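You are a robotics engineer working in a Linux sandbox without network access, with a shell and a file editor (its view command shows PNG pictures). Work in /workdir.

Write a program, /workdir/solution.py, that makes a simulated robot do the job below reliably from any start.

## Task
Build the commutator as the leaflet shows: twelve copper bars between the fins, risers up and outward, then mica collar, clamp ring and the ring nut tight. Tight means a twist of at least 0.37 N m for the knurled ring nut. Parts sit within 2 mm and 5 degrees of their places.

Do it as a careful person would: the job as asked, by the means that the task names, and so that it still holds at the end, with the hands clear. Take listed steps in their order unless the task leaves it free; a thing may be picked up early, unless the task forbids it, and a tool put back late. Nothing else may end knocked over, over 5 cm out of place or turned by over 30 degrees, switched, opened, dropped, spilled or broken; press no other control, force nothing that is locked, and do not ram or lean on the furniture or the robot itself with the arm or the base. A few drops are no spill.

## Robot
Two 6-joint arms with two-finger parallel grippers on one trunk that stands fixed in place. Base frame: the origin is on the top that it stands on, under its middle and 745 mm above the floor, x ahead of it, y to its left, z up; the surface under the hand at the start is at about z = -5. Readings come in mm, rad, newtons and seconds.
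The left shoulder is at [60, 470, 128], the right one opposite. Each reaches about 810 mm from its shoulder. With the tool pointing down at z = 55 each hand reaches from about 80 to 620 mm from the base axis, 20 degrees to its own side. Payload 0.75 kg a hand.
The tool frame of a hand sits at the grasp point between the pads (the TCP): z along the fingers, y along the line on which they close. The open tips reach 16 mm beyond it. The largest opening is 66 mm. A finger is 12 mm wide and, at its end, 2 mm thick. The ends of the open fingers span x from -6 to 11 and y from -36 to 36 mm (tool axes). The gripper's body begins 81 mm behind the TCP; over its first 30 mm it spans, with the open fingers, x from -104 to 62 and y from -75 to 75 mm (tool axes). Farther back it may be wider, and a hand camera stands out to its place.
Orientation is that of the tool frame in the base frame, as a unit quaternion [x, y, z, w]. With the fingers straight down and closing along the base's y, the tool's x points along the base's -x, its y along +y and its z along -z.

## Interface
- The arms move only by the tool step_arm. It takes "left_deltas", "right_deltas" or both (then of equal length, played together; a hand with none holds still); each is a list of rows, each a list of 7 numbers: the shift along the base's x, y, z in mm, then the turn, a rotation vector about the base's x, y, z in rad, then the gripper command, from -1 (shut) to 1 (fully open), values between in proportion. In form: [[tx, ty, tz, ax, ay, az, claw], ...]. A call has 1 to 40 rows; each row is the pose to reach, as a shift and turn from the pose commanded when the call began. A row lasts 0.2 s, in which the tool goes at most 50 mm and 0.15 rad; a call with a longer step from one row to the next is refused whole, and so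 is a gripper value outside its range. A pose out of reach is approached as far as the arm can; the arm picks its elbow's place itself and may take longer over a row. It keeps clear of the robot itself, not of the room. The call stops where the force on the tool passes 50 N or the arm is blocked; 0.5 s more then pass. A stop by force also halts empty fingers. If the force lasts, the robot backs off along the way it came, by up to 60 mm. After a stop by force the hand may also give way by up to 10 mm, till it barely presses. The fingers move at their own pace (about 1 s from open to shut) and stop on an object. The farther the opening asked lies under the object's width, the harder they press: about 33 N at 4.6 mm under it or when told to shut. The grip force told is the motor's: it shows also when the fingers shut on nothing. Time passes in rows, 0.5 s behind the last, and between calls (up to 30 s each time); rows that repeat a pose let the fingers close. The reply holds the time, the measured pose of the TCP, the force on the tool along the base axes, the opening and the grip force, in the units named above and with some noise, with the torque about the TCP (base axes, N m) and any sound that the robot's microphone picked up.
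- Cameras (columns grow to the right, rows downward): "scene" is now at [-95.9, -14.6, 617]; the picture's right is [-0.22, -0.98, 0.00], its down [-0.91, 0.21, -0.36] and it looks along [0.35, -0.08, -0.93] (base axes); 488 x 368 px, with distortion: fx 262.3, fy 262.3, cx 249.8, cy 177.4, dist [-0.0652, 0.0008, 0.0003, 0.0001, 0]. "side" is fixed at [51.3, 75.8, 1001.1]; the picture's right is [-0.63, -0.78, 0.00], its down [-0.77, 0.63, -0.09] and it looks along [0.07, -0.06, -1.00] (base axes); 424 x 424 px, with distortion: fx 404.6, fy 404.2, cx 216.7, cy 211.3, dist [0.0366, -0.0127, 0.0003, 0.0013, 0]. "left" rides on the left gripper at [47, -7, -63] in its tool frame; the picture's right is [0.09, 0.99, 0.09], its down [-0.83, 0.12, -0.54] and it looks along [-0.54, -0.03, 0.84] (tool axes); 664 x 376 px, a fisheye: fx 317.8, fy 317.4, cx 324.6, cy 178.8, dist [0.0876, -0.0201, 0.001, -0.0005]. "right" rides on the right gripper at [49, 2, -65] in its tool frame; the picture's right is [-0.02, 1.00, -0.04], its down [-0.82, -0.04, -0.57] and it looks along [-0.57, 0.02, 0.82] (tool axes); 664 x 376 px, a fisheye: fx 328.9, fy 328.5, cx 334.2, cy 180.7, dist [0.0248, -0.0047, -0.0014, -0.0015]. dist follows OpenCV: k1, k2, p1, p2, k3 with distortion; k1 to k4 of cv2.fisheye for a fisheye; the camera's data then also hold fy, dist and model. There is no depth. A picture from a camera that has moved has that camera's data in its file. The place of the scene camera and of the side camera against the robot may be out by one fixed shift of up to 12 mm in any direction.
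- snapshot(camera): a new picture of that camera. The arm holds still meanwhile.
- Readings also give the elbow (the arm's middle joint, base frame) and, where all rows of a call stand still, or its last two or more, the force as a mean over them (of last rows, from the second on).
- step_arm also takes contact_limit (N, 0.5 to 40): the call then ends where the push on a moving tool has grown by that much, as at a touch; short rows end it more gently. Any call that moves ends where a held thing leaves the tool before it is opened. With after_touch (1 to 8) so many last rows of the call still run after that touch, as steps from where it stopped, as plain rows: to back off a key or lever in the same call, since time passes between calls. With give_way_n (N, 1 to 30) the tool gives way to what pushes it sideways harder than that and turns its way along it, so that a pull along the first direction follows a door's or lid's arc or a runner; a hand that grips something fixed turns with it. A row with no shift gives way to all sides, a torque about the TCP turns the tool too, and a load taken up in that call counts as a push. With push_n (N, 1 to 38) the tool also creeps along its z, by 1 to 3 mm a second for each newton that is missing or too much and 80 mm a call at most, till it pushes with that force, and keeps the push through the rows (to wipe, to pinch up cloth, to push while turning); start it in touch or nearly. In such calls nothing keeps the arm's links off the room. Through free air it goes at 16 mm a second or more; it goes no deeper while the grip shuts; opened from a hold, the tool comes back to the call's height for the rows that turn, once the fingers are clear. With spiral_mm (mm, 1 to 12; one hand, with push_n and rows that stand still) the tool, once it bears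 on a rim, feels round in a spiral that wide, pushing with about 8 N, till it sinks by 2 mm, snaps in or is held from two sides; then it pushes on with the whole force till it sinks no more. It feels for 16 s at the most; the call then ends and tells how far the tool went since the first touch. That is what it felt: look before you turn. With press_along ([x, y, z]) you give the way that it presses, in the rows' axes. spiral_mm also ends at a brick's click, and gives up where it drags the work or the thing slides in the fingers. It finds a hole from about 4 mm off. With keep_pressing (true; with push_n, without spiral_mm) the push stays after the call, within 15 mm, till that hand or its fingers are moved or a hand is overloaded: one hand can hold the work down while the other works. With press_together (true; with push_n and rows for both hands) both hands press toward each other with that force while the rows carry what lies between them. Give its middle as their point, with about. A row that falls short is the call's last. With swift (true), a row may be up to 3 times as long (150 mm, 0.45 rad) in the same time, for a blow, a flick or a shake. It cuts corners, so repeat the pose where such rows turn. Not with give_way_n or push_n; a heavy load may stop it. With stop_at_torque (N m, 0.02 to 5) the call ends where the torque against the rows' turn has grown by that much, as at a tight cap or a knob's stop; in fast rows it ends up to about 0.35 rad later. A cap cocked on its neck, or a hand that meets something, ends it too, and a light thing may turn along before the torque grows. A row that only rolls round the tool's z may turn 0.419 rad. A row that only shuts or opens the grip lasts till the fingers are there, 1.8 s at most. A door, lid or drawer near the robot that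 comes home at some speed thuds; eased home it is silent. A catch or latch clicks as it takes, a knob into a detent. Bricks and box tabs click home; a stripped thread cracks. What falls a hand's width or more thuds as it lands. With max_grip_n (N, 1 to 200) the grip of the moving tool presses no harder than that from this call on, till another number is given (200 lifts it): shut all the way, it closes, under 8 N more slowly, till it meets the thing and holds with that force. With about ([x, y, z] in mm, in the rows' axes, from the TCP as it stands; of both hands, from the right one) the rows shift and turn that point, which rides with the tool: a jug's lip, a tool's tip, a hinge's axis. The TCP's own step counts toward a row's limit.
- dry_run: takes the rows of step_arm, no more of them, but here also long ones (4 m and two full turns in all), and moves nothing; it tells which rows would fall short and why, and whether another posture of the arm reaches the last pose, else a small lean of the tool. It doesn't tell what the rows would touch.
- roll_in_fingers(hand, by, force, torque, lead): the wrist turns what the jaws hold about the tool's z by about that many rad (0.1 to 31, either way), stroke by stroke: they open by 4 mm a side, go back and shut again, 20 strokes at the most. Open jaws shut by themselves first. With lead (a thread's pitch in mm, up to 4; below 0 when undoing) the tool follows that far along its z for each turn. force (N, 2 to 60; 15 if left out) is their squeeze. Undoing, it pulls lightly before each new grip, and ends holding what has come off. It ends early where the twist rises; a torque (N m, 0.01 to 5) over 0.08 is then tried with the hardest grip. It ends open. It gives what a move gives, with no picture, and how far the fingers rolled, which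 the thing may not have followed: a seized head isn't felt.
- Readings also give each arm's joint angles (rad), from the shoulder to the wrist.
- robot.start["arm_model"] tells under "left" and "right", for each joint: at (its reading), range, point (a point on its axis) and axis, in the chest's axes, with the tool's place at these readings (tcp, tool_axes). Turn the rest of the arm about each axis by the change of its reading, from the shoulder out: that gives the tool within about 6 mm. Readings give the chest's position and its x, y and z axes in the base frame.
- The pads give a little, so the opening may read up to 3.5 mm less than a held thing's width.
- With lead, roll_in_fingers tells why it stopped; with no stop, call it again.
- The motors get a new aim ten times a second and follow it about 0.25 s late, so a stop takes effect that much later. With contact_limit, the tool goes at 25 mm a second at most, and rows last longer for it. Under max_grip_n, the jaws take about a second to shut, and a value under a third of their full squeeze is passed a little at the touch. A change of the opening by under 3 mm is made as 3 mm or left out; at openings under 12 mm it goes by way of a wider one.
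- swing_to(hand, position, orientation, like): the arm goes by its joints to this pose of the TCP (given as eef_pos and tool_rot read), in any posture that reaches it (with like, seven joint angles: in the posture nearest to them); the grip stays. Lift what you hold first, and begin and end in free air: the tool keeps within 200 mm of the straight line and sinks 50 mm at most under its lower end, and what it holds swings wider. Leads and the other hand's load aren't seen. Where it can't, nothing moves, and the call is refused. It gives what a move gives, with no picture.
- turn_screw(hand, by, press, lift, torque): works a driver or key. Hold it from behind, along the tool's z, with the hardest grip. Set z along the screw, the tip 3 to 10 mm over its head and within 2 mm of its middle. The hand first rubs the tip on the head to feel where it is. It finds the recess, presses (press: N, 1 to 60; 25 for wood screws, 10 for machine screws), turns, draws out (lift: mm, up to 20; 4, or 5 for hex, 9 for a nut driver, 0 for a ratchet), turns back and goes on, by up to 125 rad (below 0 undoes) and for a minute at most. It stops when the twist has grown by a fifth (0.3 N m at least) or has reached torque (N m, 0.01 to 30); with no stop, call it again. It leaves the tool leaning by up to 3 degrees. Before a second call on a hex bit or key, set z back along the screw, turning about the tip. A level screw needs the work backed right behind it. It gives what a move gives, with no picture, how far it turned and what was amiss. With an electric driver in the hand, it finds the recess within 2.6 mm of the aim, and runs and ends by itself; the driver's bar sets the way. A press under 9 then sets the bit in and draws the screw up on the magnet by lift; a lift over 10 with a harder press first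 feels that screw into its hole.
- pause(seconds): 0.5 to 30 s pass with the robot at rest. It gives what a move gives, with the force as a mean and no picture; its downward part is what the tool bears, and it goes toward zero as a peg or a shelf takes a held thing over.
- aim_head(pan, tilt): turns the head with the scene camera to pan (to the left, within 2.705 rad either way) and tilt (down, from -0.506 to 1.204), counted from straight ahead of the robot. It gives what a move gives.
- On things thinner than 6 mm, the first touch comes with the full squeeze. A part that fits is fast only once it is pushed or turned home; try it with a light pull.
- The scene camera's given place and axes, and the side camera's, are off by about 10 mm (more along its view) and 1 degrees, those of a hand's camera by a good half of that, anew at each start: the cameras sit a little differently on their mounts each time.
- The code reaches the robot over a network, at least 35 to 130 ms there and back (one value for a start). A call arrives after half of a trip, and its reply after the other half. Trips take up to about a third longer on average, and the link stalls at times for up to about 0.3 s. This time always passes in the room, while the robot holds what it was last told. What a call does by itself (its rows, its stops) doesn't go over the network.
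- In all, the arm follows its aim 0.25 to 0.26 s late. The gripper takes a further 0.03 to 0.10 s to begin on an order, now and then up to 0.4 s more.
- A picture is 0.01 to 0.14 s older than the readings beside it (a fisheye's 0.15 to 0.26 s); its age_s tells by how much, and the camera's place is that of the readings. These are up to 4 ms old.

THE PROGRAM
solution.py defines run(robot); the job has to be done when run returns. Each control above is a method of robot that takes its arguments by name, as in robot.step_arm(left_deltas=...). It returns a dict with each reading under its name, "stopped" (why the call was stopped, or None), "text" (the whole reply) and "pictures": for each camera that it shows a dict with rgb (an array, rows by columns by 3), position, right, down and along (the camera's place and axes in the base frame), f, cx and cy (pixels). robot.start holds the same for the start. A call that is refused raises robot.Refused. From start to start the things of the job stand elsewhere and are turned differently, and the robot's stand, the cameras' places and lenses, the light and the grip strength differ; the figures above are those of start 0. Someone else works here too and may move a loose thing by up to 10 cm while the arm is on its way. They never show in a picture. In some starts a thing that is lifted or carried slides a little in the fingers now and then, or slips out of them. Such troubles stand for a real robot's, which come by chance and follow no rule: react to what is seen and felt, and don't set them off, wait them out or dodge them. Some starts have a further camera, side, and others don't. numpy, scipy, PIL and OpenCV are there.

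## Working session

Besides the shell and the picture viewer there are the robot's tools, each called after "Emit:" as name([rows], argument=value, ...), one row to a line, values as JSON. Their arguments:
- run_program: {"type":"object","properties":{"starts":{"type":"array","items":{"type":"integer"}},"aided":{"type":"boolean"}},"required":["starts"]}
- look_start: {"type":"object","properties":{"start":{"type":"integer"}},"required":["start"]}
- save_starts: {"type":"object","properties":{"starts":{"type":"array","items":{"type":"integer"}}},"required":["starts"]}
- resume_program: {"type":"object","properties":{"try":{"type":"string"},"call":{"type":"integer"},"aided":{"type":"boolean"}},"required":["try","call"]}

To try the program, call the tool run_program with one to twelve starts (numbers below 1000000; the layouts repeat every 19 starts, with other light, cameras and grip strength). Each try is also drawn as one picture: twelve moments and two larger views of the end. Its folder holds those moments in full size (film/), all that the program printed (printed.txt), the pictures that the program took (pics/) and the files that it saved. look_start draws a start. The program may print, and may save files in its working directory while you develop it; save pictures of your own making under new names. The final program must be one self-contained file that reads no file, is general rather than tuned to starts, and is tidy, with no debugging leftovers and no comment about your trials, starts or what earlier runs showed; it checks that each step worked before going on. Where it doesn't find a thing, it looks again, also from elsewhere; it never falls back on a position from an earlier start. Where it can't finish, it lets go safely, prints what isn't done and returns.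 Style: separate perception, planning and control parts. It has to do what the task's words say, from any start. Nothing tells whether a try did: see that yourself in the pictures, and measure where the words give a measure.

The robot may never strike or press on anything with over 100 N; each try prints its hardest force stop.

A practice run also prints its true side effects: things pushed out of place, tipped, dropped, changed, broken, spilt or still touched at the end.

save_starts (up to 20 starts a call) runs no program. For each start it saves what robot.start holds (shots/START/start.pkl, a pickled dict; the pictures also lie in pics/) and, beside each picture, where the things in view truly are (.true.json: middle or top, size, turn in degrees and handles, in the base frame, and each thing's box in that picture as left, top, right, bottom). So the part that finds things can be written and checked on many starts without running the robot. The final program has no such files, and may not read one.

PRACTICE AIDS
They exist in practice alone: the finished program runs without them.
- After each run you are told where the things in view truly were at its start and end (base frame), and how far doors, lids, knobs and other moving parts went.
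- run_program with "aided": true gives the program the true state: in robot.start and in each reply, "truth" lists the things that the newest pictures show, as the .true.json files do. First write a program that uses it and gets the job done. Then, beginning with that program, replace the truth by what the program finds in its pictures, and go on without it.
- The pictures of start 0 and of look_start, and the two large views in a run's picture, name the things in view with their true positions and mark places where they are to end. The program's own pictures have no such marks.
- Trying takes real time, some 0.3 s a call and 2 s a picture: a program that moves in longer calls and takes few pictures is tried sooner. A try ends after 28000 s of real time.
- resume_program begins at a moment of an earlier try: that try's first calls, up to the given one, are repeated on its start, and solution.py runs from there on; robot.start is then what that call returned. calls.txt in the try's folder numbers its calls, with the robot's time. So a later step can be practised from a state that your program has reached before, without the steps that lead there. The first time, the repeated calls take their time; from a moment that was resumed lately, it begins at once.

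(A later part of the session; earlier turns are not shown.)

View /workdir/runs/028_start118/film.png

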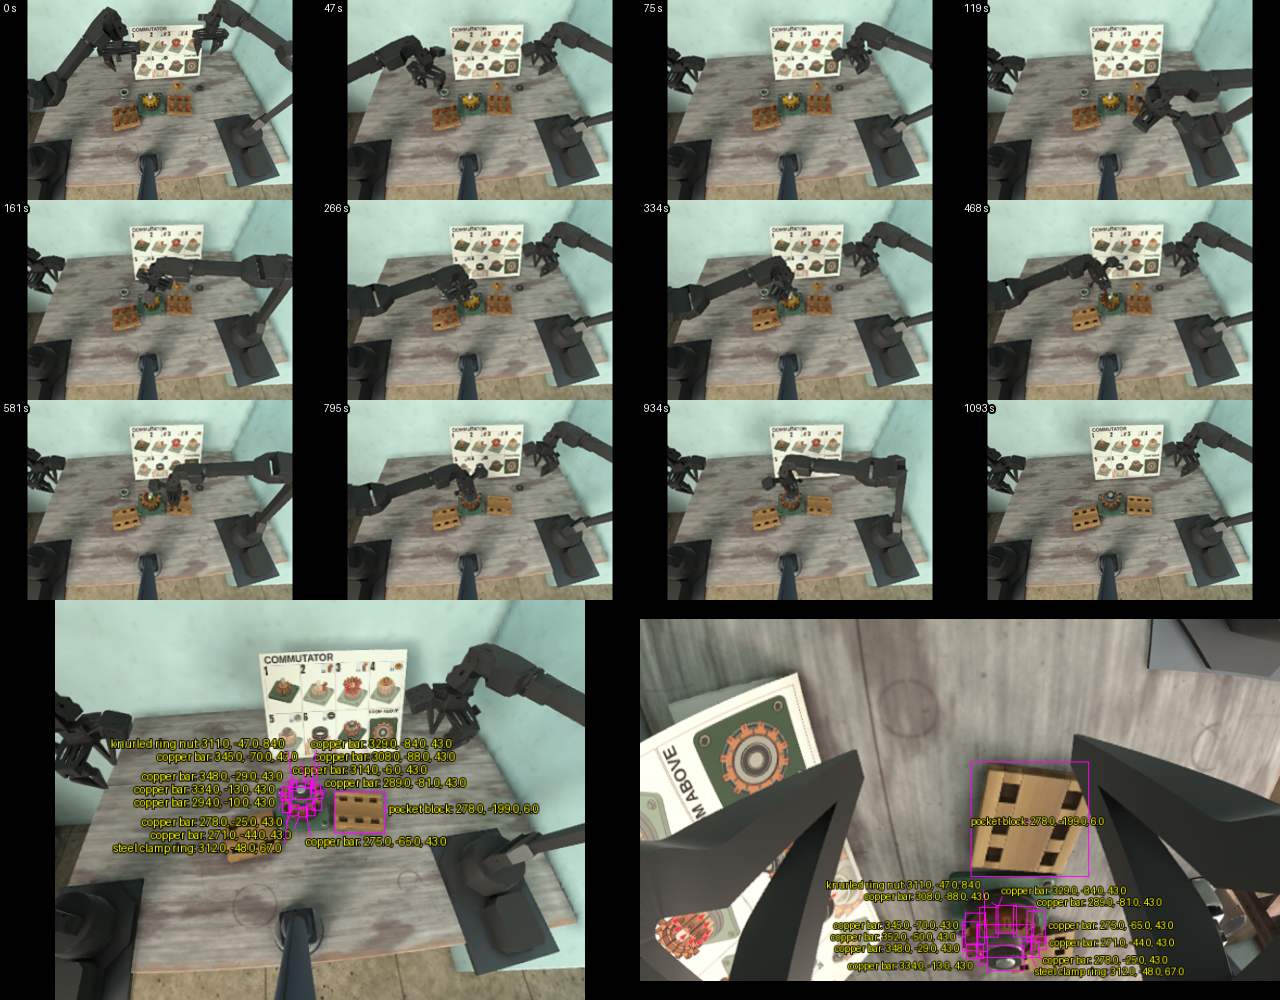

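Emit:
run_program(starts=[2001,2002,2003,2004,2005,2006,2007,2008,2009,2010,2011,2012])

```text
start 2001: the program ran to its end; ended at 1231 s after 533 calls; force stops 0; side effects: none; picture: runs/029_start2001/film.png
truly, at the start (base frame, mm): copper bar middle [164.0, 176.0, 23.0], turned 2.0 degrees; copper bar middle [165.0, 129.0, 23.0], turned 11.0 degrees; copper bar middle [166.0, 86.0, 23.0], turned 2.0 degrees; copper bar middle [233.0, 177.0, 23.0], turned -8.0 degrees; copper bar middle [234.0, 133.0, 23.0], turned 2.0 degrees; copper bar middle [236.0, 88.0, 23.0], turned 2.0 degrees; copper bar middle [201.0, -204.0, 23.0], turned -22.0 degrees; copper bar middle [176.0, -241.0, 23.0], turned -34.0 degrees; copper bar middle [151.0, -278.0, 23.0], turned -34.0 degrees; copper bar middle [258.0, -243.0, 23.0], turned -34.0 degrees; copper bar middle [233.0, -280.0, 23.0], turned -34.0 degrees; copper bar middle [208.0, -317.0, 23.0], turned -34.0 degrees; mica collar middle [351.0, 177.0, 2.0], turned -103.0 degrees; steel clamp ring middle [378.0, -147.0, 4.0], turned -79.0 degrees; knurled ring nut middle [344.0, -287.0, -1.0], turned -64.0 degrees; pocket block middle [194.0, 132.0, 1.0], turned -88.0 degrees
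truly, at the end (base frame, mm): copper bar middle [251.0, -5.0, 41.0], turned 113.0 degrees; copper bar middle [234.0, -18.0, 41.0], turned 143.0 degrees; copper bar middle [226.0, -39.0, 41.0], turned 172.0 degrees; copper bar middle [308.0, -27.0, 41.0], turned 23.0 degrees; copper bar middle [294.0, -10.0, 41.0], turned 54.0 degrees; copper bar middle [273.0, -1.0, 41.0], turned 83.0 degrees; copper bar middle [263.0, -87.0, 41.0], turned -97.0 degrees; copper bar middle [241.0, -78.0, 41.0], turned -127.0 degrees; copper bar middle [228.0, -61.0, 41.0], turned -157.0 degrees; copper bar middle [310.0, -50.0, 41.0], turned -7.0 degrees; copper bar middle [302.0, -70.0, 41.0], turned -38.0 degrees; copper bar middle [284.0, -84.0, 41.0], turned -68.0 degrees; mica collar middle [268.0, -43.0, 62.0], turned 160.0 degrees; steel clamp ring middle [268.0, -43.0, 66.0], turned -111.0 degrees; knurled ring nut middle [268.0, -44.0, 84.0], turned -7.0 degrees; pocket block middle [200.0, -258.0, 1.0], turned -124.0 degrees
trouble #355 a clamp ring is not where it was seen
twist 0.73
Done: twelve bars, the collar and the clamp ring are fitted, and the ring nut is tight.
cpu 76 MB 239

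start 2002: the program ran to its end; ended at 1188 s after 512 calls; force stops 0; side effects: none; picture: runs/029_start2002/film.png
truly, at the start (base frame, mm): copper bar middle [207.0, 198.0, 24.0], turned -15.0 degrees; copper bar middle [196.0, 155.0, 24.0], turned -15.0 degrees; copper bar middle [185.0, 113.0, 24.0], turned -15.0 degrees; copper bar middle [273.0, 180.0, 24.0], turned -15.0 degrees; copper bar middle [262.0, 138.0, 24.0], turned -15.0 degrees; copper bar middle [251.0, 96.0, 24.0], turned -26.0 degrees; copper bar middle [169.0, -164.0, 24.0], turned -4.0 degrees; copper bar middle [162.0, -206.0, 24.0], turned -10.0 degrees; copper bar middle [154.0, -249.0, 24.0], turned -10.0 degrees; copper bar middle [236.0, -175.0, 24.0], turned -10.0 degrees; copper bar middle [228.0, -218.0, 24.0], turned -10.0 degrees; copper bar middle [221.0, -261.0, 24.0], turned -10.0 degrees; mica collar middle [313.0, -196.0, 3.0], turned -103.0 degrees; steel clamp ring middle [379.0, 50.0, 5.0], turned 57.0 degrees; knurled ring nut middle [294.0, -288.0, 0.0], turned -94.0 degrees; leaflet middle [529.0, -34.0, 128.0], turned -103.0 degrees
truly, at the end (base frame, mm): copper bar middle [217.0, 28.0, 41.0], turned 107.0 degrees; copper bar middle [199.0, 15.0, 41.0], turned 138.0 degrees; copper bar middle [189.0, -4.0, 41.0], turned 169.0 degrees; copper bar middle [270.0, 1.0, 41.0], turned 18.0 degrees; copper bar middle [258.0, 19.0, 41.0], turned 48.0 degrees; copper bar middle [238.0, 29.0, 41.0], turned 78.0 degrees; copper bar middle [191.0, -25.0, 41.0], turned -161.0 degrees; copper bar middle [222.0, -53.0, 41.0], turned -101.0 degrees; copper bar middle [202.0, -44.0, 41.0], turned -131.0 degrees; copper bar middle [262.0,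 -40.0, 41.0], turned -42.0 degrees; copper bar middle [272.0, -20.0, 41.0], turned -12.0 degrees; copper bar middle [243.0, -52.0, 41.0], turned -72.0 degrees; mica collar middle [230.0, -12.0, 61.0], turned -92.0 degrees; steel clamp ring middle [230.0, -12.0, 65.0], turned 68.0 degrees; knurled ring nut middle [230.0, -12.0, 83.0], turned 147.0 degrees; pocket block middle [190.0, -211.0, 2.0], turned -100.0 degrees
twist 0.57
Done: twelve bars, the collar and the clamp ring are fitted, and the ring nut is tight.
cpu 65 MB 241

start 2003: the program ran to its end; ended at 1199 s after 536 calls; force stops 0; side effects: none; picture: runs/029_start2003/film.png
truly, at the start (base frame, mm): copper bar middle [151.0, 246.0, 22.0], turned 4.0 degrees; copper bar middle [155.0, 202.0, 22.0], turned 4.0 degrees; copper bar middle [158.0, 157.0, 22.0], turned 13.0 degrees; copper bar middle [220.0, 252.0, 22.0], turned 4.0 degrees; copper bar middle [224.0, 207.0, 22.0], turned 4.0 degrees; copper bar middle [228.0, 162.0, 22.0], turned 16.0 degrees; copper bar middle [171.0, -148.0, 22.0], turned 14.0 degrees; copper bar middle [177.0, -193.0, 22.0], turned 19.0 degrees; copper bar middle [183.0, -237.0, 22.0], turned 7.0 degrees; copper bar middle [240.0, -140.0, 22.0], turned 7.0 degrees; copper bar middle [246.0, -184.0, 22.0], turned 7.0 degrees; copper bar middle [252.0, -228.0, 22.0], turned 7.0 degrees; mica collar middle [406.0, -244.0, 1.0], turned -66.0 degrees; steel clamp ring middle [328.0, 237.0, 3.0], turned -97.0 degrees; knurled ring nut middle [348.0, -181.0, -2.0], turned -131.0 degrees; leaflet middle [566.0, -6.0, 135.0], turned -81.0 degrees
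truly, at the end (base frame, mm): copper bar middle [253.0, 44.0, 40.0], turned 94.0 degrees; copper bar middle [232.0, 36.0, 40.0], turned 124.0 degrees; copper bar middle [218.0, 20.0, 40.0], turned 154.0 degrees; copper bar middle [291.0, 25.0, 40.0], turned 35.0 degrees; copper bar middle [299.0, 5.0, 40.0], turned 4.0 degrees; copper bar middle [275.0, 41.0, 40.0], turned 65.0 degrees; copper bar middle [213.0, -2.0, 40.0], turned -176.0 degrees; copper bar middle [221.0, -23.0, 40.0], turned -145.0 degrees; copper bar middle [238.0, -38.0, 40.0], turned -115.0 degrees; copper bar middle [260.0, -41.0, 40.0], turned -86.0 degrees; copper bar middle [281.0, -35.0, 40.0], turned -56.0 degrees; copper bar middle [295.0, -17.0, 40.0], turned -25.0 degrees; mica collar middle [256.0, 1.0, 61.0], turned -84.0 degrees; steel clamp ring middle [256.0, 1.0, 65.0], turned -93.0 degrees; knurled ring nut middle [256.0, 1.0, 83.0], turned 84.0 degrees; pocket block middle [206.0, -189.0, 0.0], turned -83.0 degrees
trouble #381 a ring nut is not where it was seen
twist 0.78
Done: twelve bars, the collar and the clamp ring are fitted, and the ring nut is tight.
cpu 73 MB 238

start 2004: the program ran to its end; ended at 1438 s after 609 calls; force stops 0; side effects: none; picture: runs/029_start2004/film.png
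truly, at the start (base frame, mm): copper bar middle [121.0, 251.0, 22.0], turned 8.0 degrees; copper bar middle [127.0, 209.0, 22.0], turned 20.0 degrees; copper bar middle [133.0, 166.0, 22.0], turned 14.0 degrees; copper bar middle [187.0, 260.0, 22.0], turned 8.0 degrees; copper bar middle [193.0, 218.0, 22.0], turned 8.0 degrees; copper bar middle [198.0, 175.0, 22.0], turned 8.0 degrees; copper bar middle [157.0, -76.0, 22.0], turned 8.0 degrees; copper bar middle [163.0, -118.0, 22.0], turned 8.0 degrees; copper bar middle [169.0, -161.0, 22.0], turned 8.0 degrees; copper bar middle [223.0, -67.0, 22.0], turned 8.0 degrees; copper bar middle [229.0, -109.0, 22.0], turned 8.0 degrees; copper bar middle [235.0, -151.0, 22.0], turned 8.0 degrees; mica collar middle [363.0, -240.0, 2.0], turned 18.0 degrees; steel clamp ring middle [353.0, -47.0, 4.0], turned -77.0 degrees; knurled ring nut middle [353.0, 145.0, -1.0], turned -98.0 degrees; leaflet middle [510.0, 134.0, 131.0], turned -80.0 degrees
truly, at the end (base frame, mm): copper bar middle [189.0, 104.0, 39.0], turned 98.0 degrees; copper bar middle [170.0, 96.0, 39.0], turned 127.0 degrees; copper bar middle [157.0, 79.0, 39.0], turned 157.0 degrees; copper bar middle [235.0, 69.0, 39.0], turned 8.0 degrees; copper bar middle [227.0, 88.0, 39.0], turned 39.0 degrees; copper bar middle [210.0, 102.0, 39.0], turned 68.0 degrees; copper bar middle [162.0, 38.0, 39.0], turned -142.0 degrees; copper bar middle [154.0, 58.0, 39.0], turned -172.0 degrees; copper bar middle [179.0, 26.0, 39.0], turned -112.0 degrees; copper bar middle [200.0, 23.0, 39.0], turned -82.0 degrees; copper bar middle [220.0, 31.0, 39.0], turned -52.0 degrees; copper bar middle [233.0, 48.0, 39.0], turned -22.0 degrees; mica collar middle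 [195.0, 63.0, 59.0], turned -108.0 degrees; steel clamp ring middle [195.0, 62.0, 63.0], turned -92.0 degrees; knurled ring nut middle [195.0, 63.0, 81.0], turned 34.0 degrees; leaflet middle [510.0, 134.0, 131.0], turned -80.0 degrees
trouble #253 stopped in row 7 (right hand): the held thing left the tool; the commanded pose is now the
trouble #461 a ring nut is not where it was seen
twist 0.57
Done: twelve bars, the collar and the clamp ring are fitted, and the ring nut is tight.
cpu 126 MB 246

start 2005: the program ran to its end; ended at 1379 s after 586 calls; force stops 0; side effects: none; picture: runs/029_start2005/film.png
truly, at the start (base frame, mm): copper bar middle [171.0, 156.0, 29.0], turned -18.0 degrees; copper bar middle [157.0, 113.0, 29.0], turned -18.0 degrees; copper bar middle [143.0, 70.0, 29.0], turned -7.0 degrees; copper bar middle [237.0, 134.0, 29.0], turned -18.0 degrees; copper bar middle [223.0, 91.0, 29.0], turned -18.0 degrees; copper bar middle [209.0, 48.0, 29.0], turned -22.0 degrees; copper bar middle [193.0, -248.0, 29.0], turned 23.0 degrees; copper bar middle [211.0, -290.0, 29.0], turned 23.0 degrees; copper bar middle [229.0, -331.0, 29.0], turned 23.0 degrees; copper bar middle [257.0, -221.0, 29.0], turned 23.0 degrees; copper bar middle [275.0, -262.0, 29.0], turned 23.0 degrees; copper bar middle [293.0, -303.0, 29.0], turned 14.0 degrees; mica collar middle [428.0, 177.0, 8.0], turned -109.0 degrees; steel clamp ring middle [424.0, -208.0, 10.0], turned -88.0 degrees; knurled ring nut middle [348.0, -349.0, 4.0], turned -144.0 degrees; pocket block middle [185.0, 104.0, 7.0], turned -108.0 degrees
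truly, at the end (base frame, mm): copper bar middle [329.0, -20.0, 47.0], turned 83.0 degrees; copper bar middle [290.0, -37.0, 47.0], turned 143.0 degrees; copper bar middle [281.0, -57.0, 47.0], turned 173.0 degrees; copper bar middle [350.0, -29.0, 47.0], turned 53.0 degrees; copper bar middle [307.0, -24.0, 47.0], turned 113.0 degrees; copper bar middle [363.0, -46.0, 47.0], turned 24.0 degrees; copper bar middle [284.0, -80.0, 47.0], turned -156.0 degrees; copper bar middle [298.0, -97.0, 47.0], turned -127.0 degrees; copper bar middle [359.0, -89.0, 47.0], turned -35.0 degrees; copper bar middle [319.0, -106.0, 47.0], turned -97.0 degrees; copper bar middle [341.0, -102.0, 47.0], turned -67.0 degrees; copper bar middle [367.0, -68.0, 47.0], turned -7.0 degrees; mica collar middle [325.0, -62.0, 68.0], turned -71.0 degrees; steel clamp ring middle [324.0, -62.0, 72.0], turned 152.0 degrees; knurled ring nut middle [324.0, -63.0, 90.0], turned 89.0 degrees; pocket block middle [238.0, -278.0, 7.0], turned -67.0 degrees
trouble #411 stopped in row 7 (right hand): the held thing left the tool; the commanded pose is now the
twist 0.74
Done: twelve bars, the collar and the clamp ring are fitted, and the ring nut is tight.
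cpu 99 MB 244

start 2006: the program ran to its end; ended at 1091 s after 480 calls; force stops 0; side effects: none; picture: runs/029_start2006/film.png
truly, at the start (base frame, mm): copper bar middle [30.0, 199.0, 22.0], turned -1.0 degrees; copper bar middle [29.0, 156.0, 22.0], turned -1.0 degrees; copper bar middle [28.0, 113.0, 22.0], turned -9.0 degrees; copper bar middle [98.0, 198.0, 22.0], turned -1.0 degrees; copper bar middle [97.0, 154.0, 22.0], turned 2.0 degrees; copper bar middle [96.0, 110.0, 22.0], turned -1.0 degrees; copper bar middle [78.0, -188.0, 22.0], turned 3.0 degrees; copper bar middle [80.0, -232.0, 22.0], turned 3.0 degrees; copper bar middle [83.0, -275.0, 22.0], turned 3.0 degrees; copper bar middle [146.0, -184.0, 22.0], turned 3.0 degrees; copper bar middle [148.0, -228.0, 22.0], turned 3.0 degrees; copper bar middle [150.0, -272.0, 22.0], turned -9.0 degrees; mica collar middle [292.0, -150.0, 2.0], turned -110.0 degrees; steel clamp ring middle [262.0, 132.0, 4.0], turned -54.0 degrees; knurled ring nut middle [292.0, -263.0, -2.0], turned -101.0 degrees; leaflet middle [514.0, 33.0, 125.0], turned -88.0 degrees
truly, at the end (base frame, mm): copper bar middle [206.0, 18.0, 40.0], turned 89.0 degrees; copper bar middle [185.0, 13.0, 40.0], turned 118.0 degrees; copper bar middle [169.0, -2.0, 40.0], turned 148.0 degrees; copper bar middle [241.0, -4.0, 40.0], turned 29.0 degrees; copper bar middle [226.0, 12.0, 40.0], turned 59.0 degrees; copper bar middle [246.0, -25.0, 40.0], turned -3.0 degrees; copper bar middle [168.0, -44.0, 40.0], turned -151.0 degrees; copper bar middle [183.0, -59.0, 40.0], turned -121.0 degrees; copper bar middle [163.0, -23.0, 40.0], turned 179.0 degrees; copper bar middle [204.0, -66.0, 40.0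], turned -91.0 degrees; copper bar middle [225.0, -61.0, 40.0], turned -62.0 degrees; copper bar middle [240.0, -46.0, 40.0], turned -32.0 degrees; mica collar middle [205.0, -24.0, 60.0], turned -92.0 degrees; steel clamp ring middle [205.0, -25.0, 64.0], turned -56.0 degrees; knurled ring nut middle [205.0, -24.0, 82.0], turned -114.0 degrees; pocket block middle [109.0, -230.0, 1.0], turned -87.0 degrees
twist 0.66
Done: twelve bars, the collar and the clamp ring are fitted, and the ring nut is tight.
cpu 60 MB 239

start 2007: the program ran to its end; ended at 1109 s after 473 calls; force stops 0; side effects: none; picture: runs/029_start2007/film.png
truly, at the start (base frame, mm): copper bar middle [247.0, 161.0, 23.0], turned -47.0 degrees; copper bar middle [216.0, 132.0, 23.0], turned -47.0 degrees; copper bar middle [184.0, 103.0, 23.0], turned -47.0 degrees; copper bar middle [292.0, 111.0, 23.0], turned -37.0 degrees; copper bar middle [261.0, 83.0, 23.0], turned -47.0 degrees; copper bar middle [230.0, 54.0, 23.0], turned -47.0 degrees; copper bar middle [181.0, -195.0, 23.0], turned 15.0 degrees; copper bar middle [192.0, -237.0, 23.0], turned 15.0 degrees; copper bar middle [203.0, -278.0, 23.0], turned 15.0 degrees; copper bar middle [245.0, -178.0, 23.0], turned 24.0 degrees; copper bar middle [256.0, -220.0, 23.0], turned 15.0 degrees; copper bar middle [267.0, -261.0, 23.0], turned 14.0 degrees; mica collar middle [335.0, -196.0, 3.0], turned -85.0 degrees; steel clamp ring middle [448.0, 29.0, 5.0], turned 6.0 degrees; knurled ring nut middle [281.0, -405.0, -1.0], turned -91.0 degrees; pocket block middle [235.0, 111.0, 2.0], turned -137.0 degrees
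truly, at the end (base frame, mm): copper bar middle [308.0, -42.0, 40.0], turned 57.0 degrees; copper bar middle [267.0, -40.0, 40.0], turned 117.0 degrees; copper bar middle [244.0, -75.0, 40.0], turned 179.0 degrees; copper bar middle [323.0, -58.0, 40.0], turned 28.0 degrees; copper bar middle [288.0, -36.0, 40.0], turned 87.0 degrees; copper bar middle [251.0, -55.0, 40.0], turned 147.0 degrees; copper bar middle [249.0, -96.0, 40.0], turned -152.0 degrees; copper bar middle [263.0, -112.0, 40.0], turned -122.0 degrees; copper bar middle [327.0, -79.0, 40.0], turned -3.0 degrees; copper bar middle [284.0, -118.0, 40.0], turned -94.0 degrees; copper bar middle [304.0, -113.0, 40.0], turned -64.0 degrees; copper bar middle [321.0, -100.0, 40.0], turned -33.0 degrees; mica collar middle [286.0, -77.0, 60.0], turned -88.0 degrees; steel clamp ring middle [285.0, -77.0, 64.0], turned 27.0 degrees; knurled ring nut middle [286.0, -77.0, 81.0], turned -168.0 degrees; pocket block middle [220.0, -229.0, 2.0], turned -75.0 degrees
twist 0.57
Done: twelve bars, the collar and the clamp ring are fitted, and the ring nut is tight.
cpu 61 MB 239

start 2008: the program ran to its end; ended at 1114 s after 490 calls; force stops 0; side effects: none; picture: runs/029_start2008/film.png
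truly, at the start (base frame, mm): copper bar middle [-3.0, 201.0, 23.0], turned 19.0 degrees; copper bar middle [11.0, 161.0, 23.0], turned 29.0 degrees; copper bar middle [24.0, 121.0, 23.0], turned 6.0 degrees; copper bar middle [60.0, 222.0, 23.0], turned 19.0 degrees; copper bar middle [73.0, 182.0, 23.0], turned 31.0 degrees; copper bar middle [87.0, 142.0, 23.0], turned 19.0 degrees; copper bar middle [200.0, -149.0, 23.0], turned -8.0 degrees; copper bar middle [194.0, -191.0, 23.0], turned -8.0 degrees; copper bar middle [188.0, -233.0, 23.0], turned -8.0 degrees; copper bar middle [265.0, -158.0, 23.0], turned -8.0 degrees; copper bar middle [259.0, -200.0, 23.0], turned -8.0 degrees; copper bar middle [253.0, -242.0, 23.0], turned -8.0 degrees; mica collar middle [242.0, 239.0, 3.0], turned -133.0 degrees; steel clamp ring middle [370.0, -130.0, 5.0], turned -81.0 degrees; knurled ring nut middle [218.0, -334.0, 0.0], turned -93.0 degrees; pocket block middle [221.0, -195.0, 2.0], turned -98.0 degrees
truly, at the end (base frame, mm): copper bar middle [180.0, 12.0, 40.0], turned 157.0 degrees; copper bar middle [177.0, -9.0, 40.0], turned -173.0 degrees; copper bar middle [193.0, 28.0, 40.0], turned 128.0 degrees; copper bar middle [234.0, 34.0, 40.0], turned 68.0 degrees; copper bar middle [250.0, 21.0, 40.0], turned 38.0 degrees; copper bar middle [213.0, 37.0, 40.0], turned 98.0 degrees; copper bar middle [202.0, -42.0, 40.0], turned -113.0 degrees; copper bar middle [223.0, -45.0, 40.0], turned -83.0 degrees; copper bar middle [185.0, -28.0, 40.0], turned -143.0 degrees; copper bar middle [259.0, 1.0, 40.0], turned 7.0 degrees; copper bar middle [256.0, -20.0, 40.0], turned -24.0 degrees; copper bar middle [242.0, -37.0, 40.0], turned -54.0 degrees;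 mica collar middle [218.0, -4.0, 60.0], turned -171.0 degrees; steel clamp ring middle [218.0, -3.0, 64.0], turned -97.0 degrees; knurled ring nut middle [218.0, -4.0, 81.0], turned 41.0 degrees; pocket block middle [221.0, -195.0, 2.0], turned -98.0 degrees
twist 0.6
Done: twelve bars, the collar and the clamp ring are fitted, and the ring nut is tight.
cpu 58 MB 237

start 2009: the program ran to its end; ended at 1820 s after 770 calls; force stops 0; side effects: none; picture: runs/029_start2009/film.png
truly, at the start (base frame, mm): copper bar middle [98.0, 124.0, 21.0], turned -6.0 degrees; copper bar middle [93.0, 81.0, 21.0], turned -6.0 degrees; copper bar middle [89.0, 39.0, 21.0], turned -6.0 degrees; copper bar middle [164.0, 117.0, 21.0], turned -6.0 degrees; copper bar middle [160.0, 75.0, 21.0], turned -6.0 degrees; copper bar middle [156.0, 32.0, 21.0], turned -1.0 degrees; copper bar middle [148.0, -174.0, 21.0], turned -22.0 degrees; copper bar middle [137.0, -215.0, 21.0], turned -15.0 degrees; copper bar middle [126.0, -257.0, 21.0], turned -15.0 degrees; copper bar middle [212.0, -191.0, 21.0], turned -15.0 degrees; copper bar middle [201.0, -233.0, 21.0], turned -23.0 degrees; copper bar middle [190.0, -274.0, 21.0], turned -15.0 degrees; mica collar middle [317.0, -218.0, 1.0], turned -75.0 degrees; steel clamp ring middle [316.0, 196.0, 3.0], turned -165.0 degrees; knurled ring nut middle [231.0, -342.0, -3.0], turned -56.0 degrees; leaflet middle [511.0, 10.0, 120.0], turned -91.0 degrees
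truly, at the end (base frame, mm): copper bar middle [228.0, -21.0, 38.0], turned 122.0 degrees; copper bar middle [286.0, -34.0, 38.0], turned 33.0 degrees; copper bar middle [249.0, -15.0, 38.0], turned 93.0 degrees; copper bar middle [270.0, -20.0, 38.0], turned 63.0 degrees; copper bar middle [292.0, -55.0, 38.0], turned 2.0 degrees; copper bar middle [214.0, -37.0, 38.0], turned 152.0 degrees; copper bar middle [215.0, -79.0, 38.0], turned -148.0 degrees; copper bar middle [231.0, -93.0, 38.0], turned -118.0 degrees; copper bar middle [209.0, -58.0, 38.0], turned -178.0 degrees; copper bar middle [252.0, -97.0, 38.0], turned -88.0 degrees; copper bar middle [273.0, -91.0, 38.0], turned -59.0 degrees; copper bar middle [287.0, -76.0, 38.0], turned -28.0 degrees; mica collar middle [251.0, -57.0, 58.0], turned -50.0 degrees; steel clamp ring middle [251.0, -57.0, 62.0], turned 175.0 degrees; knurled ring nut middle [250.0, -56.0, 79.0], turned -101.0 degrees; pocket block middle [164.0, -223.0, 0.0], turned -105.0 degrees
trouble #86 stopped in row 5 (left hand): the held thing left the tool; the commanded pose is now the 
trouble #390 stopped in row 5 (left hand): the held thing left the tool; the commanded pose is now the 
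trouble #592 a ring nut is not where it was seen
twist 0.58
Done: twelve bars, the collar and the clamp ring are fitted, and the ring nut is tight.
cpu 173 MB 248

start 2010: the program ran to its end; ended at 1656 s after 665 calls; force stops 0; side effects: none; picture: runs/029_start2010/film.png
truly, at the start (base frame, mm): copper bar middle [145.0, 319.0, 31.0], turned 9.0 degrees; copper bar middle [152.0, 275.0, 31.0], turned 9.0 degrees; copper bar middle [159.0, 231.0, 31.0], turned -2.0 degrees; copper bar middle [213.0, 331.0, 31.0], turned 9.0 degrees; copper bar middle [221.0, 286.0, 31.0], turned 9.0 degrees; copper bar middle [228.0, 242.0, 31.0], turned 12.0 degrees; copper bar middle [235.0, -147.0, 31.0], turned -14.0 degrees; copper bar middle [225.0, -191.0, 31.0], turned -14.0 degrees; copper bar middle [214.0, -234.0, 31.0], turned -20.0 degrees; copper bar middle [304.0, -163.0, 31.0], turned -23.0 degrees; copper bar middle [292.0, -208.0, 31.0], turned -14.0 degrees; copper bar middle [281.0, -251.0, 31.0], turned -14.0 degrees; mica collar middle [316.0, 218.0, 10.0], turned -110.0 degrees; steel clamp ring middle [351.0, -91.0, 12.0], turned -98.0 degrees; knurled ring nut middle [380.0, -219.0, 6.0], turned -86.0 degrees; pocket block middle [181.0, 280.0, 9.0], turned -81.0 degrees
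truly, at the end (base frame, mm): copper bar middle [262.0, 90.0, 49.0], turned 99.0 degrees; copper bar middle [241.0, 81.0, 49.0], turned 129.0 degrees; copper bar middle [228.0, 63.0, 49.0], turned 159.0 degrees; copper bar middle [302.0, 75.0, 49.0], turned 39.0 degrees; copper bar middle [284.0, 88.0, 49.0], turned 70.0 degrees; copper bar middle [312.0, 55.0, 49.0], turned 9.0 degrees; copper bar middle [253.0, 7.0, 49.0], turned -110.0 degrees; copper bar middle [235.0, 20.0, 49.0], turned -142.0 degrees; copper bar middle [226.0, 41.0, 49.0], turned -172.0 degrees; copper bar middle [296.0, 14.0, 49.0], turned -51.0 degrees; copper bar middle [276.0, 5.0, 49.0], turned -83.0 degrees; copper bar middle [309.0, 32.0, 49.0], turned -20.0 degrees; mica collar middle [270.0, 47.0, 70.0], turned -77.0 degrees; steel clamp ring middle [269.0, 48.0, 74.0], turned -116.0 degrees; knurled ring nut middle [269.0, 48.0, 92.0], turned 82.0 degrees; pocket block middle [181.0, 280.0, 9.0], turned -81.0 degrees
trouble #249 stopped in row 4 (right hand): the held thing left the tool; the commanded pose is now the
trouble #489 stopped in row 7 (right hand): the held thing left the tool; the commanded pose is now the
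twist 0.98
Done: twelve bars, the collar and the clamp ring are fitted, and the ring nut is tight.
cpu 168 MB 249

start 2011: the program ran to its end; ended at 1108 s after 497 calls; force stops 0; side effects: none; picture: runs/029_start2011/film.png
truly, at the start (base frame, mm): copper bar middle [209.0, 205.0, 23.0], turned -5.0 degrees; copper bar middle [199.0, 165.0, 23.0], turned -14.0 degrees; copper bar middle [189.0, 124.0, 23.0], turned -14.0 degrees; copper bar middle [272.0, 189.0, 23.0], turned -14.0 degrees; copper bar middle [262.0, 149.0, 23.0], turned -14.0 degrees; copper bar middle [252.0, 109.0, 23.0], turned -14.0 degrees; copper bar middle [165.0, -195.0, 23.0], turned 48.0 degrees; copper bar middle [196.0, -223.0, 23.0], turned 48.0 degrees; copper bar middle [227.0, -251.0, 23.0], turned 48.0 degrees; copper bar middle [209.0, -147.0, 23.0], turned 48.0 degrees; copper bar middle [240.0, -175.0, 23.0], turned 48.0 degrees; copper bar middle [270.0, -202.0, 23.0], turned 36.0 degrees; mica collar middle [387.0, 143.0, 4.0], turned -104.0 degrees; steel clamp ring middle [397.0, -149.0, 6.0], turned -112.0 degrees; knurled ring nut middle [421.0, -246.0, 1.0], turned -76.0 degrees; pocket block middle [215.0, -202.0, 3.0], turned -42.0 degrees
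truly, at the end (base frame, mm): copper bar middle [278.0, 13.0, 40.0], turned 98.0 degrees; copper bar middle [259.0, 5.0, 40.0], turned 127.0 degrees; copper bar middle [246.0, -11.0, 40.0], turned 157.0 degrees; copper bar middle [314.0, -2.0, 40.0], turned 39.0 degrees; copper bar middle [323.0, -21.0, 40.0], turned 8.0 degrees; copper bar middle [298.0, 10.0, 40.0], turned 68.0 degrees; copper bar middle [243.0, -32.0, 40.0], turned -172.0 degrees; copper bar middle [268.0, -63.0, 40.0], turned -112.0 degrees; copper bar middle [307.0, -58.0, 40.0], turned -52.0 degrees; copper bar middle [252.0, -51.0, 40.0], turned -142.0 degrees; copper bar middle [288.0, -66.0, 40.0], turned -82.0 degrees; copper bar middle [320.0, -41.0, 40.0], turned -22.0 degrees; mica collar middle [283.0, -26.0, 59.0], turned 39.0 degrees; steel clamp ring middle [283.0, -26.0, 63.0], turned -150.0 degrees; knurled ring nut middle [283.0, -26.0, 80.0], turned -172.0 degrees; pocket block middle [213.0, -203.0, 3.0], turned -43.0 degrees
twist 0.64
Done: twelve bars, the collar and the clamp ring are fitted, and the ring nut is tight.
cpu 59 MB 237

start 2012: the program ran to its end; ended at 1834 s after 729 calls; force stops 0; side effects: none; picture: runs/029_start2012/film.png
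truly, at the start (base frame, mm): copper bar middle [148.0, 180.0, 22.0], turned 10.0 degrees; copper bar middle [156.0, 138.0, 22.0], turned 10.0 degrees; copper bar middle [163.0, 96.0, 22.0], turned 10.0 degrees; copper bar middle [213.0, 192.0, 22.0], turned 10.0 degrees; copper bar middle [221.0, 150.0, 22.0], turned 10.0 degrees; copper bar middle [228.0, 108.0, 22.0], turned 10.0 degrees; copper bar middle [233.0, -197.0, 22.0], turned 33.0 degrees; copper bar middle [256.0, -232.0, 22.0], turned 33.0 degrees; copper bar middle [279.0, -268.0, 22.0], turned 41.0 degrees; copper bar middle [289.0, -161.0, 22.0], turned 33.0 degrees; copper bar middle [312.0, -196.0, 22.0], turned 26.0 degrees; copper bar middle [335.0, -232.0, 22.0], turned 33.0 degrees; mica collar middle [447.0, -24.0, 2.0], turned -57.0 degrees; steel clamp ring middle [405.0, 162.0, 4.0], turned -89.0 degrees; knurled ring nut middle [402.0, -126.0, -1.0], turned -72.0 degrees; pocket block middle [280.0, -217.0, 1.0], turned -57.0 degrees
truly, at the end (base frame, mm): copper bar middle [319.0, 44.0, 39.0], turned 71.0 degrees; copper bar middle [279.0, 37.0, 39.0], turned 129.0 degrees; copper bar middle [266.0, 20.0, 39.0], turned 160.0 degrees; copper bar middle [336.0, 33.0, 39.0], turned 40.0 degrees; copper bar middle [346.0, 13.0, 39.0], turned 10.0 degrees; copper bar middle [298.0, 46.0, 39.0], turned 101.0 degrees; copper bar middle [265.0, -1.0, 39.0], turned -171.0 degrees; copper bar middle [274.0, -20.0, 39.0], turned -141.0 degrees; copper bar middle [291.0, -32.0, 39.0], turned -109.0 degrees; copper bar middle [312.0, -34.0, 39.0], turned -79.0 degrees; copper bar middle [331.0, -25.0, 39.0], turned -50.0 degrees; copper bar middle [344.0, -8.0, 39.0], turned -19.0 degrees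; mica collar middle [306.0, 6.0, 58.0], turned -160.0 degrees; steel clamp ring middle [306.0, 6.0, 62.0], turned -56.0 degrees; knurled ring nut middle [305.0, 6.0, 80.0], turned 136.0 degrees; pocket block middle [279.0, -217.0, 1.0], turned -57.0 degrees
trouble #83 stopped in row 7 (left hand): the held thing left the tool; the commanded pose is now the 
trouble #256 stopped in row 6 (left hand): the held thing left the tool; the commanded pose is now the 
trouble #376 stopped in row 6 (right hand): the held thing left the tool; the commanded pose is now the
twist 0.64
Done: twelve bars, the collar and the clamp ring are fitted, and the ring nut is tight.
cpu 216 MB 249
```

```bash
cd /workdir && cat src/a_geometry.py src/b_shapes.py; sed -n '1,/^class Fingers/p' src/c_parts.py
```

```text
"""Builds the commutator: twelve bars, the mica collar, the clamp ring and the ring nut.

Lengths are in mm, angles in rad, and a pose is a 4 x 4 matrix.
"""
import contextlib
import copy
import itertools

import cv2
import numpy as np
from scipy.optimize import least_squares, linear_sum_assignment
from scipy.spatial import ConvexHull
from scipy.spatial.transform import Rotation

# ======================================================================================
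# Geometry
# ======================================================================================

DEG = np.pi / 180
X, Y, Z = np.eye(3)
DOWN = np.diag([-1.0, 1.0, -1.0, 1.0])


def pose(rotation=None, position=(0, 0, 0)):
    result = np.eye(4)
    if rotation is not None:
        result[:3, :3] = rotation
    result[:3, 3] = position
    return result


def shift(x=0.0, y=0.0, z=0.0):
    return pose(position=(x, y, z))


def rotation(vector):
    return cv2.Rodrigues(np.asarray(vector, float))[0]


def turn(axis, angle):
    return pose(rotation(axis * angle))


def rotation_vector(matrix):
    return Rotation.from_matrix(matrix[:3, :3]).as_rotvec()


def inverse(frame):
    return pose(frame[:3, :3].T, -frame[:3, :3].T @ frame[:3, 3])


def apply(frame, points):
    return np.asarray(points, float) @ frame[:3, :3].T + frame[:3, 3]


def moved(frame, twist):
    """The frame shifted by twist[:3] and turned about its own origin by twist[3:]."""
    return pose(rotation(twist[3:6]) @ frame[:3, :3], frame[:3, 3] + twist[:3])


def difference(goal, frame):
    """The twist that moves frame to goal."""
    return np.r_[goal[:3, 3] - frame[:3, 3], rotation_vector(goal[:3, :3] @ frame[:3, :3].T)]


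def heading(frame):
    return np.arctan2(frame[1, 0], frame[0, 0])


def lean(frame):
    return np.arccos(np.clip(frame[2, 2], -1, 1))


def upright(frame):
    return shift(*frame[:3, 3]) @ turn(Z, heading(frame))


def wrapped(angle, period=2 * np.pi):
    return (angle + period / 2) % period - period / 2


def length(vectors):
    return np.linalg.norm(vectors, axis=-1)


def unit(vectors):
    return vectors / np.maximum(length(vectors)[..., None], 1e-12)


def swing(axis, a, b):
    """The turn about the axis that takes a toward b."""
    return np.arctan2(axis @ np.cross(a, b), a @ b - (axis @ a) * (axis @ b))


# ======================================================================================
# Perception: shapes
# ======================================================================================


class Shape:
    """The edges that a thing shows, and the solids with which it hides what is behind it."""

    def __init__(self, spacing=1.5):
        self.spacing = spacing
        self.points = np.zeros((0, 3))
        self.tangents = np.zeros((0, 3))
        self.weights = np.zeros(0)
        self.walls = []
        self.hulls = []
        self.tubes = []

    def add(self, points, tangents, weight):
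        self.points = np.vstack([self.points, points])
        self.tangents = np.vstack([self.tangents, np.broadcast_to(tangents, points.shape)])
        self.weights = np.r_[self.weights, np.full(len(points), weight)]

    def count(self, extent):
        return max(2, int(round(extent / self.spacing)))

    def line(self, *corners, weight=1.0):
        for a, b in zip(np.array(corners[:-1], float), np.array(corners[1:], float)):
            n = self.count(length(b - a))
            self.add(a + np.outer((np.arange(n) + 0.75) / (n + 0.5), b - a), unit(b - a), weight)

    def circle(self, radius, z, weight=1.0, centre=(0, 0), start=0.0, span=2 * np.pi):
        n = self.count(radius * span)
        angles = start + span * (np.arange(n) + 0.5) / n
        c, s = np.cos(angles), np.sin(angles)
        points = np.c_[centre[0] + radius * c, centre[1] + radius * s, np.full(n, z)]
        self.add(points, np.c_[-s, c, 0 * c], weight)

    def wall(self, radius, z0, z1):
        n = self.count(z1 - z0)
        self.walls.append((radius, z0 + (z1 - z0) * (np.arange(n) + 0.5) / n))

    def hull(self, corners):
        self.hulls.append(np.unique(ConvexHull(corners).equations.round(5), axis=0))

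    def tube(self, inner, outer, z0, z1):
        self.tubes.append((inner, outer, z0, z1))

    def scaled(self, factor):
        result = Shape(self.spacing * factor)
        result.points, result.tangents, result.weights = self.points * factor, self.tangents, self.weights
        result.walls = [(radius * factor, heights * factor) for radius, heights in self.walls]
        result.hulls = [planes * [1, 1, 1, factor] for planes in self.hulls]
        result.tubes = [np.multiply(tube, factor) for tube in self.tubes]
        return result

    def outline(self, eye):
        """Points, tangents and weights of all edges, with the round walls' limbs as seen from eye."""
        points, tangents, weights = [self.points], [self.tangents], [self.weights]
        distance, bearing = np.hypot(*eye[:2]), np.arctan2(eye[1], eye[0])
        for (radius, heights), side in itertools.product(self.walls, (-1, 1)):
            angle = bearing + side * np.arccos(min(radius / distance, 1))
            points.append(np.outer(heights, Z) + [radius * np.cos(angle), radius * np.sin(angle), 0])
            tangents.append(np.tile(Z, (len(heights), 1)))
            weights.append(np.full(len(heights), float(distance > 1.2 * radius)))
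        return np.vstack(points), np.vstack(tangents), np.concatenate(weights)

    def clearance(self, points):
        """About how far each point lies outside the solids. A narrow bore counts as solid."""
        radial, z = length(points[:, :2]), points[:, 2]
        gaps = [(points @ planes[:, :3].T + planes[:, 3]).max(1) for planes in self.hulls]
        gaps += [np.max([(inner if inner > 20 else -np.inf) - radial, radial - outer, z0 - z, z - z1], axis=0)
                 for inner, outer, z0, z1 in self.tubes]
        return np.min(gaps, axis=0)

    def hides(self, eye, points, margin=-0.2):
        """Which points lie behind the solids, grown by margin, as seen from eye."""
        hidden = np.zeros(len(points), bool)
        way = eye - points + 1e-9
        for planes in self.hulls:
            height = points @ planes[:, :3].T + planes[:, 3] - margin
            rate = way @ planes[:, :3].T
            crossing = -height / rate
            enter = np.where(rate < 0, crossing, 0).max(1, initial=0)
            leave = np.where(rate > 0, crossing, 1).min(1, initial=1)
            hidden |= enter < leave
        a = (way[:, :2] ** 2).sum(1)
        b = (way[:, :2] * points[:, :2]).sum(1) / a
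        c = (points[:, :2] ** 2).sum(1) / a

        def chord(radius):
            half = np.sqrt(np.maximum(b * b - c + radius ** 2 / a, 0))
            return -b - half, -b + half

        for inner, outer, z0, z1 in self.tubes:
            ends = (np.array([[z0 - margin], [z1 + margin]]) - points[:, 2]) / way[:, 2]
            enter, leave = chord(outer + margin)
            enter = np.maximum(np.maximum(enter, ends.min(0)), 0)
            leave = np.minimum(np.minimum(leave, ends.max(0)), 1)
            blocked = enter < leave
            if inner > 0:
                first, last = chord(inner - margin)
                blocked &= (enter < first) | (leave > last)
            hidden |= blocked
        return hidden


# ======================================================================================
# Perception: the parts at their nominal size
# ======================================================================================


class Hub:
    """Origin on the axis at the floor of the slots, x through the middle of a slot."""

    SLOTS = 12
    CORE, CORE_TOP = 28.05, 33.35
    FIN, FIN_TOP, FIN_HALF = 43.95, 33.65, 0.8
    CUP_IN, CUP_OUT, CUP_TOP = 44.8, 51.55, 14.25
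    DISC, SEAM = 50.95, -1.15
    SHAFT, SHAFT_TOP, THREAD_FOOT = 11.6, 75.15, 57.25
    PLATE, PLATE_TOP, PLATE_FOOT, CORNER = 71.4, -10.55, -21.15, 11.8
    TABLE = -23.1
    SEAT = 42.9

    @classmethod
    def turned_parts(cls):
        """What looks the same from all sides."""
        s = Shape(2.0)
        s.circle(cls.CORE, cls.CORE_TOP)
        s.tube(0, cls.CORE, 0, cls.CORE_TOP)
        s.circle(cls.CUP_IN, cls.CUP_TOP)
        s.circle(cls.CUP_OUT, cls.CUP_TOP)
        s.circle(cls.DISC, cls.PLATE_TOP)
        s.circle(cls.DISC, cls.SEAM, weight=0.3)
        s.wall(cls.CUP_OUT, cls.PLATE_TOP, cls.CUP_TOP)
        s.tube(cls.CUP_IN, cls.DISC, -2, cls.CUP_TOP)
        s.tube(0, cls.DISC, cls.PLATE_TOP, -1)
        for z in (cls.CORE_TOP, cls.THREAD_FOOT, cls.SHAFT_TOP):
            s.circle(cls.SHAFT, z)
        s.wall(cls.SHAFT, cls.CORE_TOP, cls.SHAFT_TOP)
        s.tube(0, cls.SHAFT, 0, cls.SHAFT_TOP)
        return s

    @classmethod
    def shape(cls):
        s = cls.turned_parts()
        for k in range(cls.SLOTS):
            fin = turn(Z, (k + 0.5) * 2 * np.pi / cls.SLOTS)
            faces = (-cls.FIN_HALF, cls.FIN_HALF)
            for y in faces:
                s.line(*apply(fin, [[cls.CORE, y, cls.FIN_TOP], [cls.FIN, y, cls.FIN_TOP], [cls.FIN, y, 6]]))
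            s.hull(apply(fin, list(itertools.product((20, cls.FIN), faces, (0, cls.FIN_TOP)))))
        straight, corners = cls.PLATE - cls.CORNER, []
        for k in range(4):
            side = turn(Z, k * np.pi / 2)
            for z in (cls.PLATE_TOP, cls.PLATE_FOOT):
                s.line(*apply(side, [[cls.PLATE, -straight, z], [cls.PLATE, straight, z]]))
                s.circle(cls.CORNER, z, centre=apply(side, [straight, straight, 0]), start=k * np.pi / 2, span=np.pi / 2)
                corners += [apply(side, [straight + cls.CORNER * np.cos(a), straight + cls.CORNER * np.sin(a), z])
                            for a in np.linspace(0, np.pi / 2, 4)]
            s.circle(8.45, cls.PLATE_TOP + 1.3, centre=apply(side, [57.3, 57.3, 0]))
        s.hull(corners)
        return s


class Bar:
    """Origin at the foot between the outer corners, x along the riser."""

    NAME, COLOUR = "copper bar", "copper"
    HEIGHT, HALF_WIDTH = 48.3, 10.33
    INNER, INNER_HALF = -14.6, 6.55
    STEP, STEP_TOP = -6.4, 34.5
    RISER, RISER_HALF, RISER_FOOT = 11.9, 4.9, 36.7
    RADIUS = 16.0
    POCKET, POCKET_FLOOR, RACK_MARGIN = 11.6, 5.8, 27.0

    @staticmethod
    def middle():
        return np.array([-4.0, 0.0, 25.0])

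    @staticmethod
    def body():
        """Points that show the part's colour."""
        return grid((Z, 15, 3), (Y, 4, 4)) + [-3, 0, 30]

    @classmethod
    def shape(cls, sunk=0.0):
        """sunk: how much of the foot is out of sight in a pocket."""
        s = Shape(1.0)
        top, root = cls.HEIGHT, 1.1
        step_half = np.interp(cls.STEP, [cls.INNER, 0], [cls.INNER_HALF, cls.HALF_WIDTH])
        for side in (-1, 1):
            outer, inner, step, riser = side * np.array([cls.HALF_WIDTH, cls.INNER_HALF, step_half, cls.RISER_HALF])
            s.line([cls.STEP, 0, top], [cls.STEP, step, top], [0, outer, top], [root, riser, top],
                   [cls.RISER, riser, top], [cls.RISER, side, top], [5.3, side, top], [5.3, 0, top])
            s.line([0, outer, top], [0, outer, sunk])
            s.line([cls.STEP, step, top], [cls.STEP, step, cls.STEP_TOP], [cls.INNER, inner, cls.STEP_TOP],
                   [cls.INNER, inner, sunk])
            s.line([cls.INNER, inner, cls.STEP_TOP], [cls.INNER, 0, cls.STEP_TOP])
            s.line([cls.STEP, step, cls.STEP_TOP], [cls.STEP, 0, cls.STEP_TOP], weight=0.5)
            s.line([cls.RISER, riser, top], [cls.RISER, riser, cls.RISER_FOOT], [root, riser, cls.RISER_FOOT])
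            s.line([cls.RISER, riser, cls.RISER_FOOT], [cls.RISER, 0, cls.RISER_FOOT])
            s.line([root, riser, top], [root, riser, cls.RISER_FOOT], weight=0.5)
            s.line([cls.RISER, side, top], [cls.RISER, side, 41.7], [cls.RISER, 0, 41.7], weight=0.5)
            if not sunk:
                s.line([1.2, 0, 0], [0, outer, 0], [cls.INNER, inner, 0], [cls.INNER, 0, 0])
        for x, half, z in ((cls.INNER, cls.INNER_HALF, cls.STEP_TOP), (cls.STEP, step_half, top)):
            s.hull([[a, side * b, c] for a, b in ((0, cls.HALF_WIDTH), (x, half)) for side in (-1, 1) for c in (0, z)])
        s.hull(list(itertools.product((-1, cls.RISER), (-cls.RISER_HALF, cls.RISER_HALF), (cls.RISER_FOOT, top))))
        return s


class Round:
    """A part that goes over the shaft. Origin on its axis at its underside."""

    BORE = NECK = HEIGHT = RADIUS = FLANGE_TOP = 0.0

    @classmethod
    def middle(cls):
        return Z * cls.HEIGHT / 2

    @classmethod
    def body(cls):
        """Points that show the part's colour."""
        s = Shape(4.0)
        s.circle((cls.BORE + cls.RADIUS) / 2, cls.FLANGE_TOP or cls.HEIGHT)
        return s.points

    @classmethod
    def shape(cls):
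        s = Shape(1.5)
        s.circle(cls.BORE, cls.HEIGHT)
        s.circle(cls.NECK, cls.HEIGHT)
        s.circle(cls.BORE, 0, weight=0.3)
        s.circle(cls.NECK, cls.FLANGE_TOP, weight=0.5)
        s.wall(cls.NECK, cls.FLANGE_TOP, cls.HEIGHT)
        s.tube(cls.BORE, cls.NECK, 0, cls.HEIGHT)
        if cls.FLANGE_TOP:
            s.circle(cls.RADIUS, cls.FLANGE_TOP)
            s.circle(cls.RADIUS, 0)
            s.tube(cls.BORE, cls.RADIUS, 0, cls.FLANGE_TOP)
        return s


class Collar(Round):
    NAME, COLOUR = "mica collar", "amber"
    BORE, NECK, HEIGHT, RADIUS, FLANGE_TOP = 12.35, 15.7, 19.1, 35.3, 1.8
    SEAT = Hub.CORE_TOP


class ClampRing(Round):
    NAME, COLOUR = "clamp ring", "grey"
    BORE, NECK, HEIGHT, RADIUS, FLANGE_TOP = 16.35, 24.0, 23.2, 35.1, 5.3
    SEAT = Collar.SEAT + Collar.FLANGE_TOP


class Nut(Round):
    NAME, COLOUR = "ring nut", "grey"
    PITCH = 1.5
    BORE, NECK, HEIGHT, RADIUS = 12.0, 22.5, 12.5, 22.5
    SEAT = ClampRing.SEAT + ClampRing.HEIGHT


KINDS = Bar, Collar, ClampRing, Nut


class Fingers:
```

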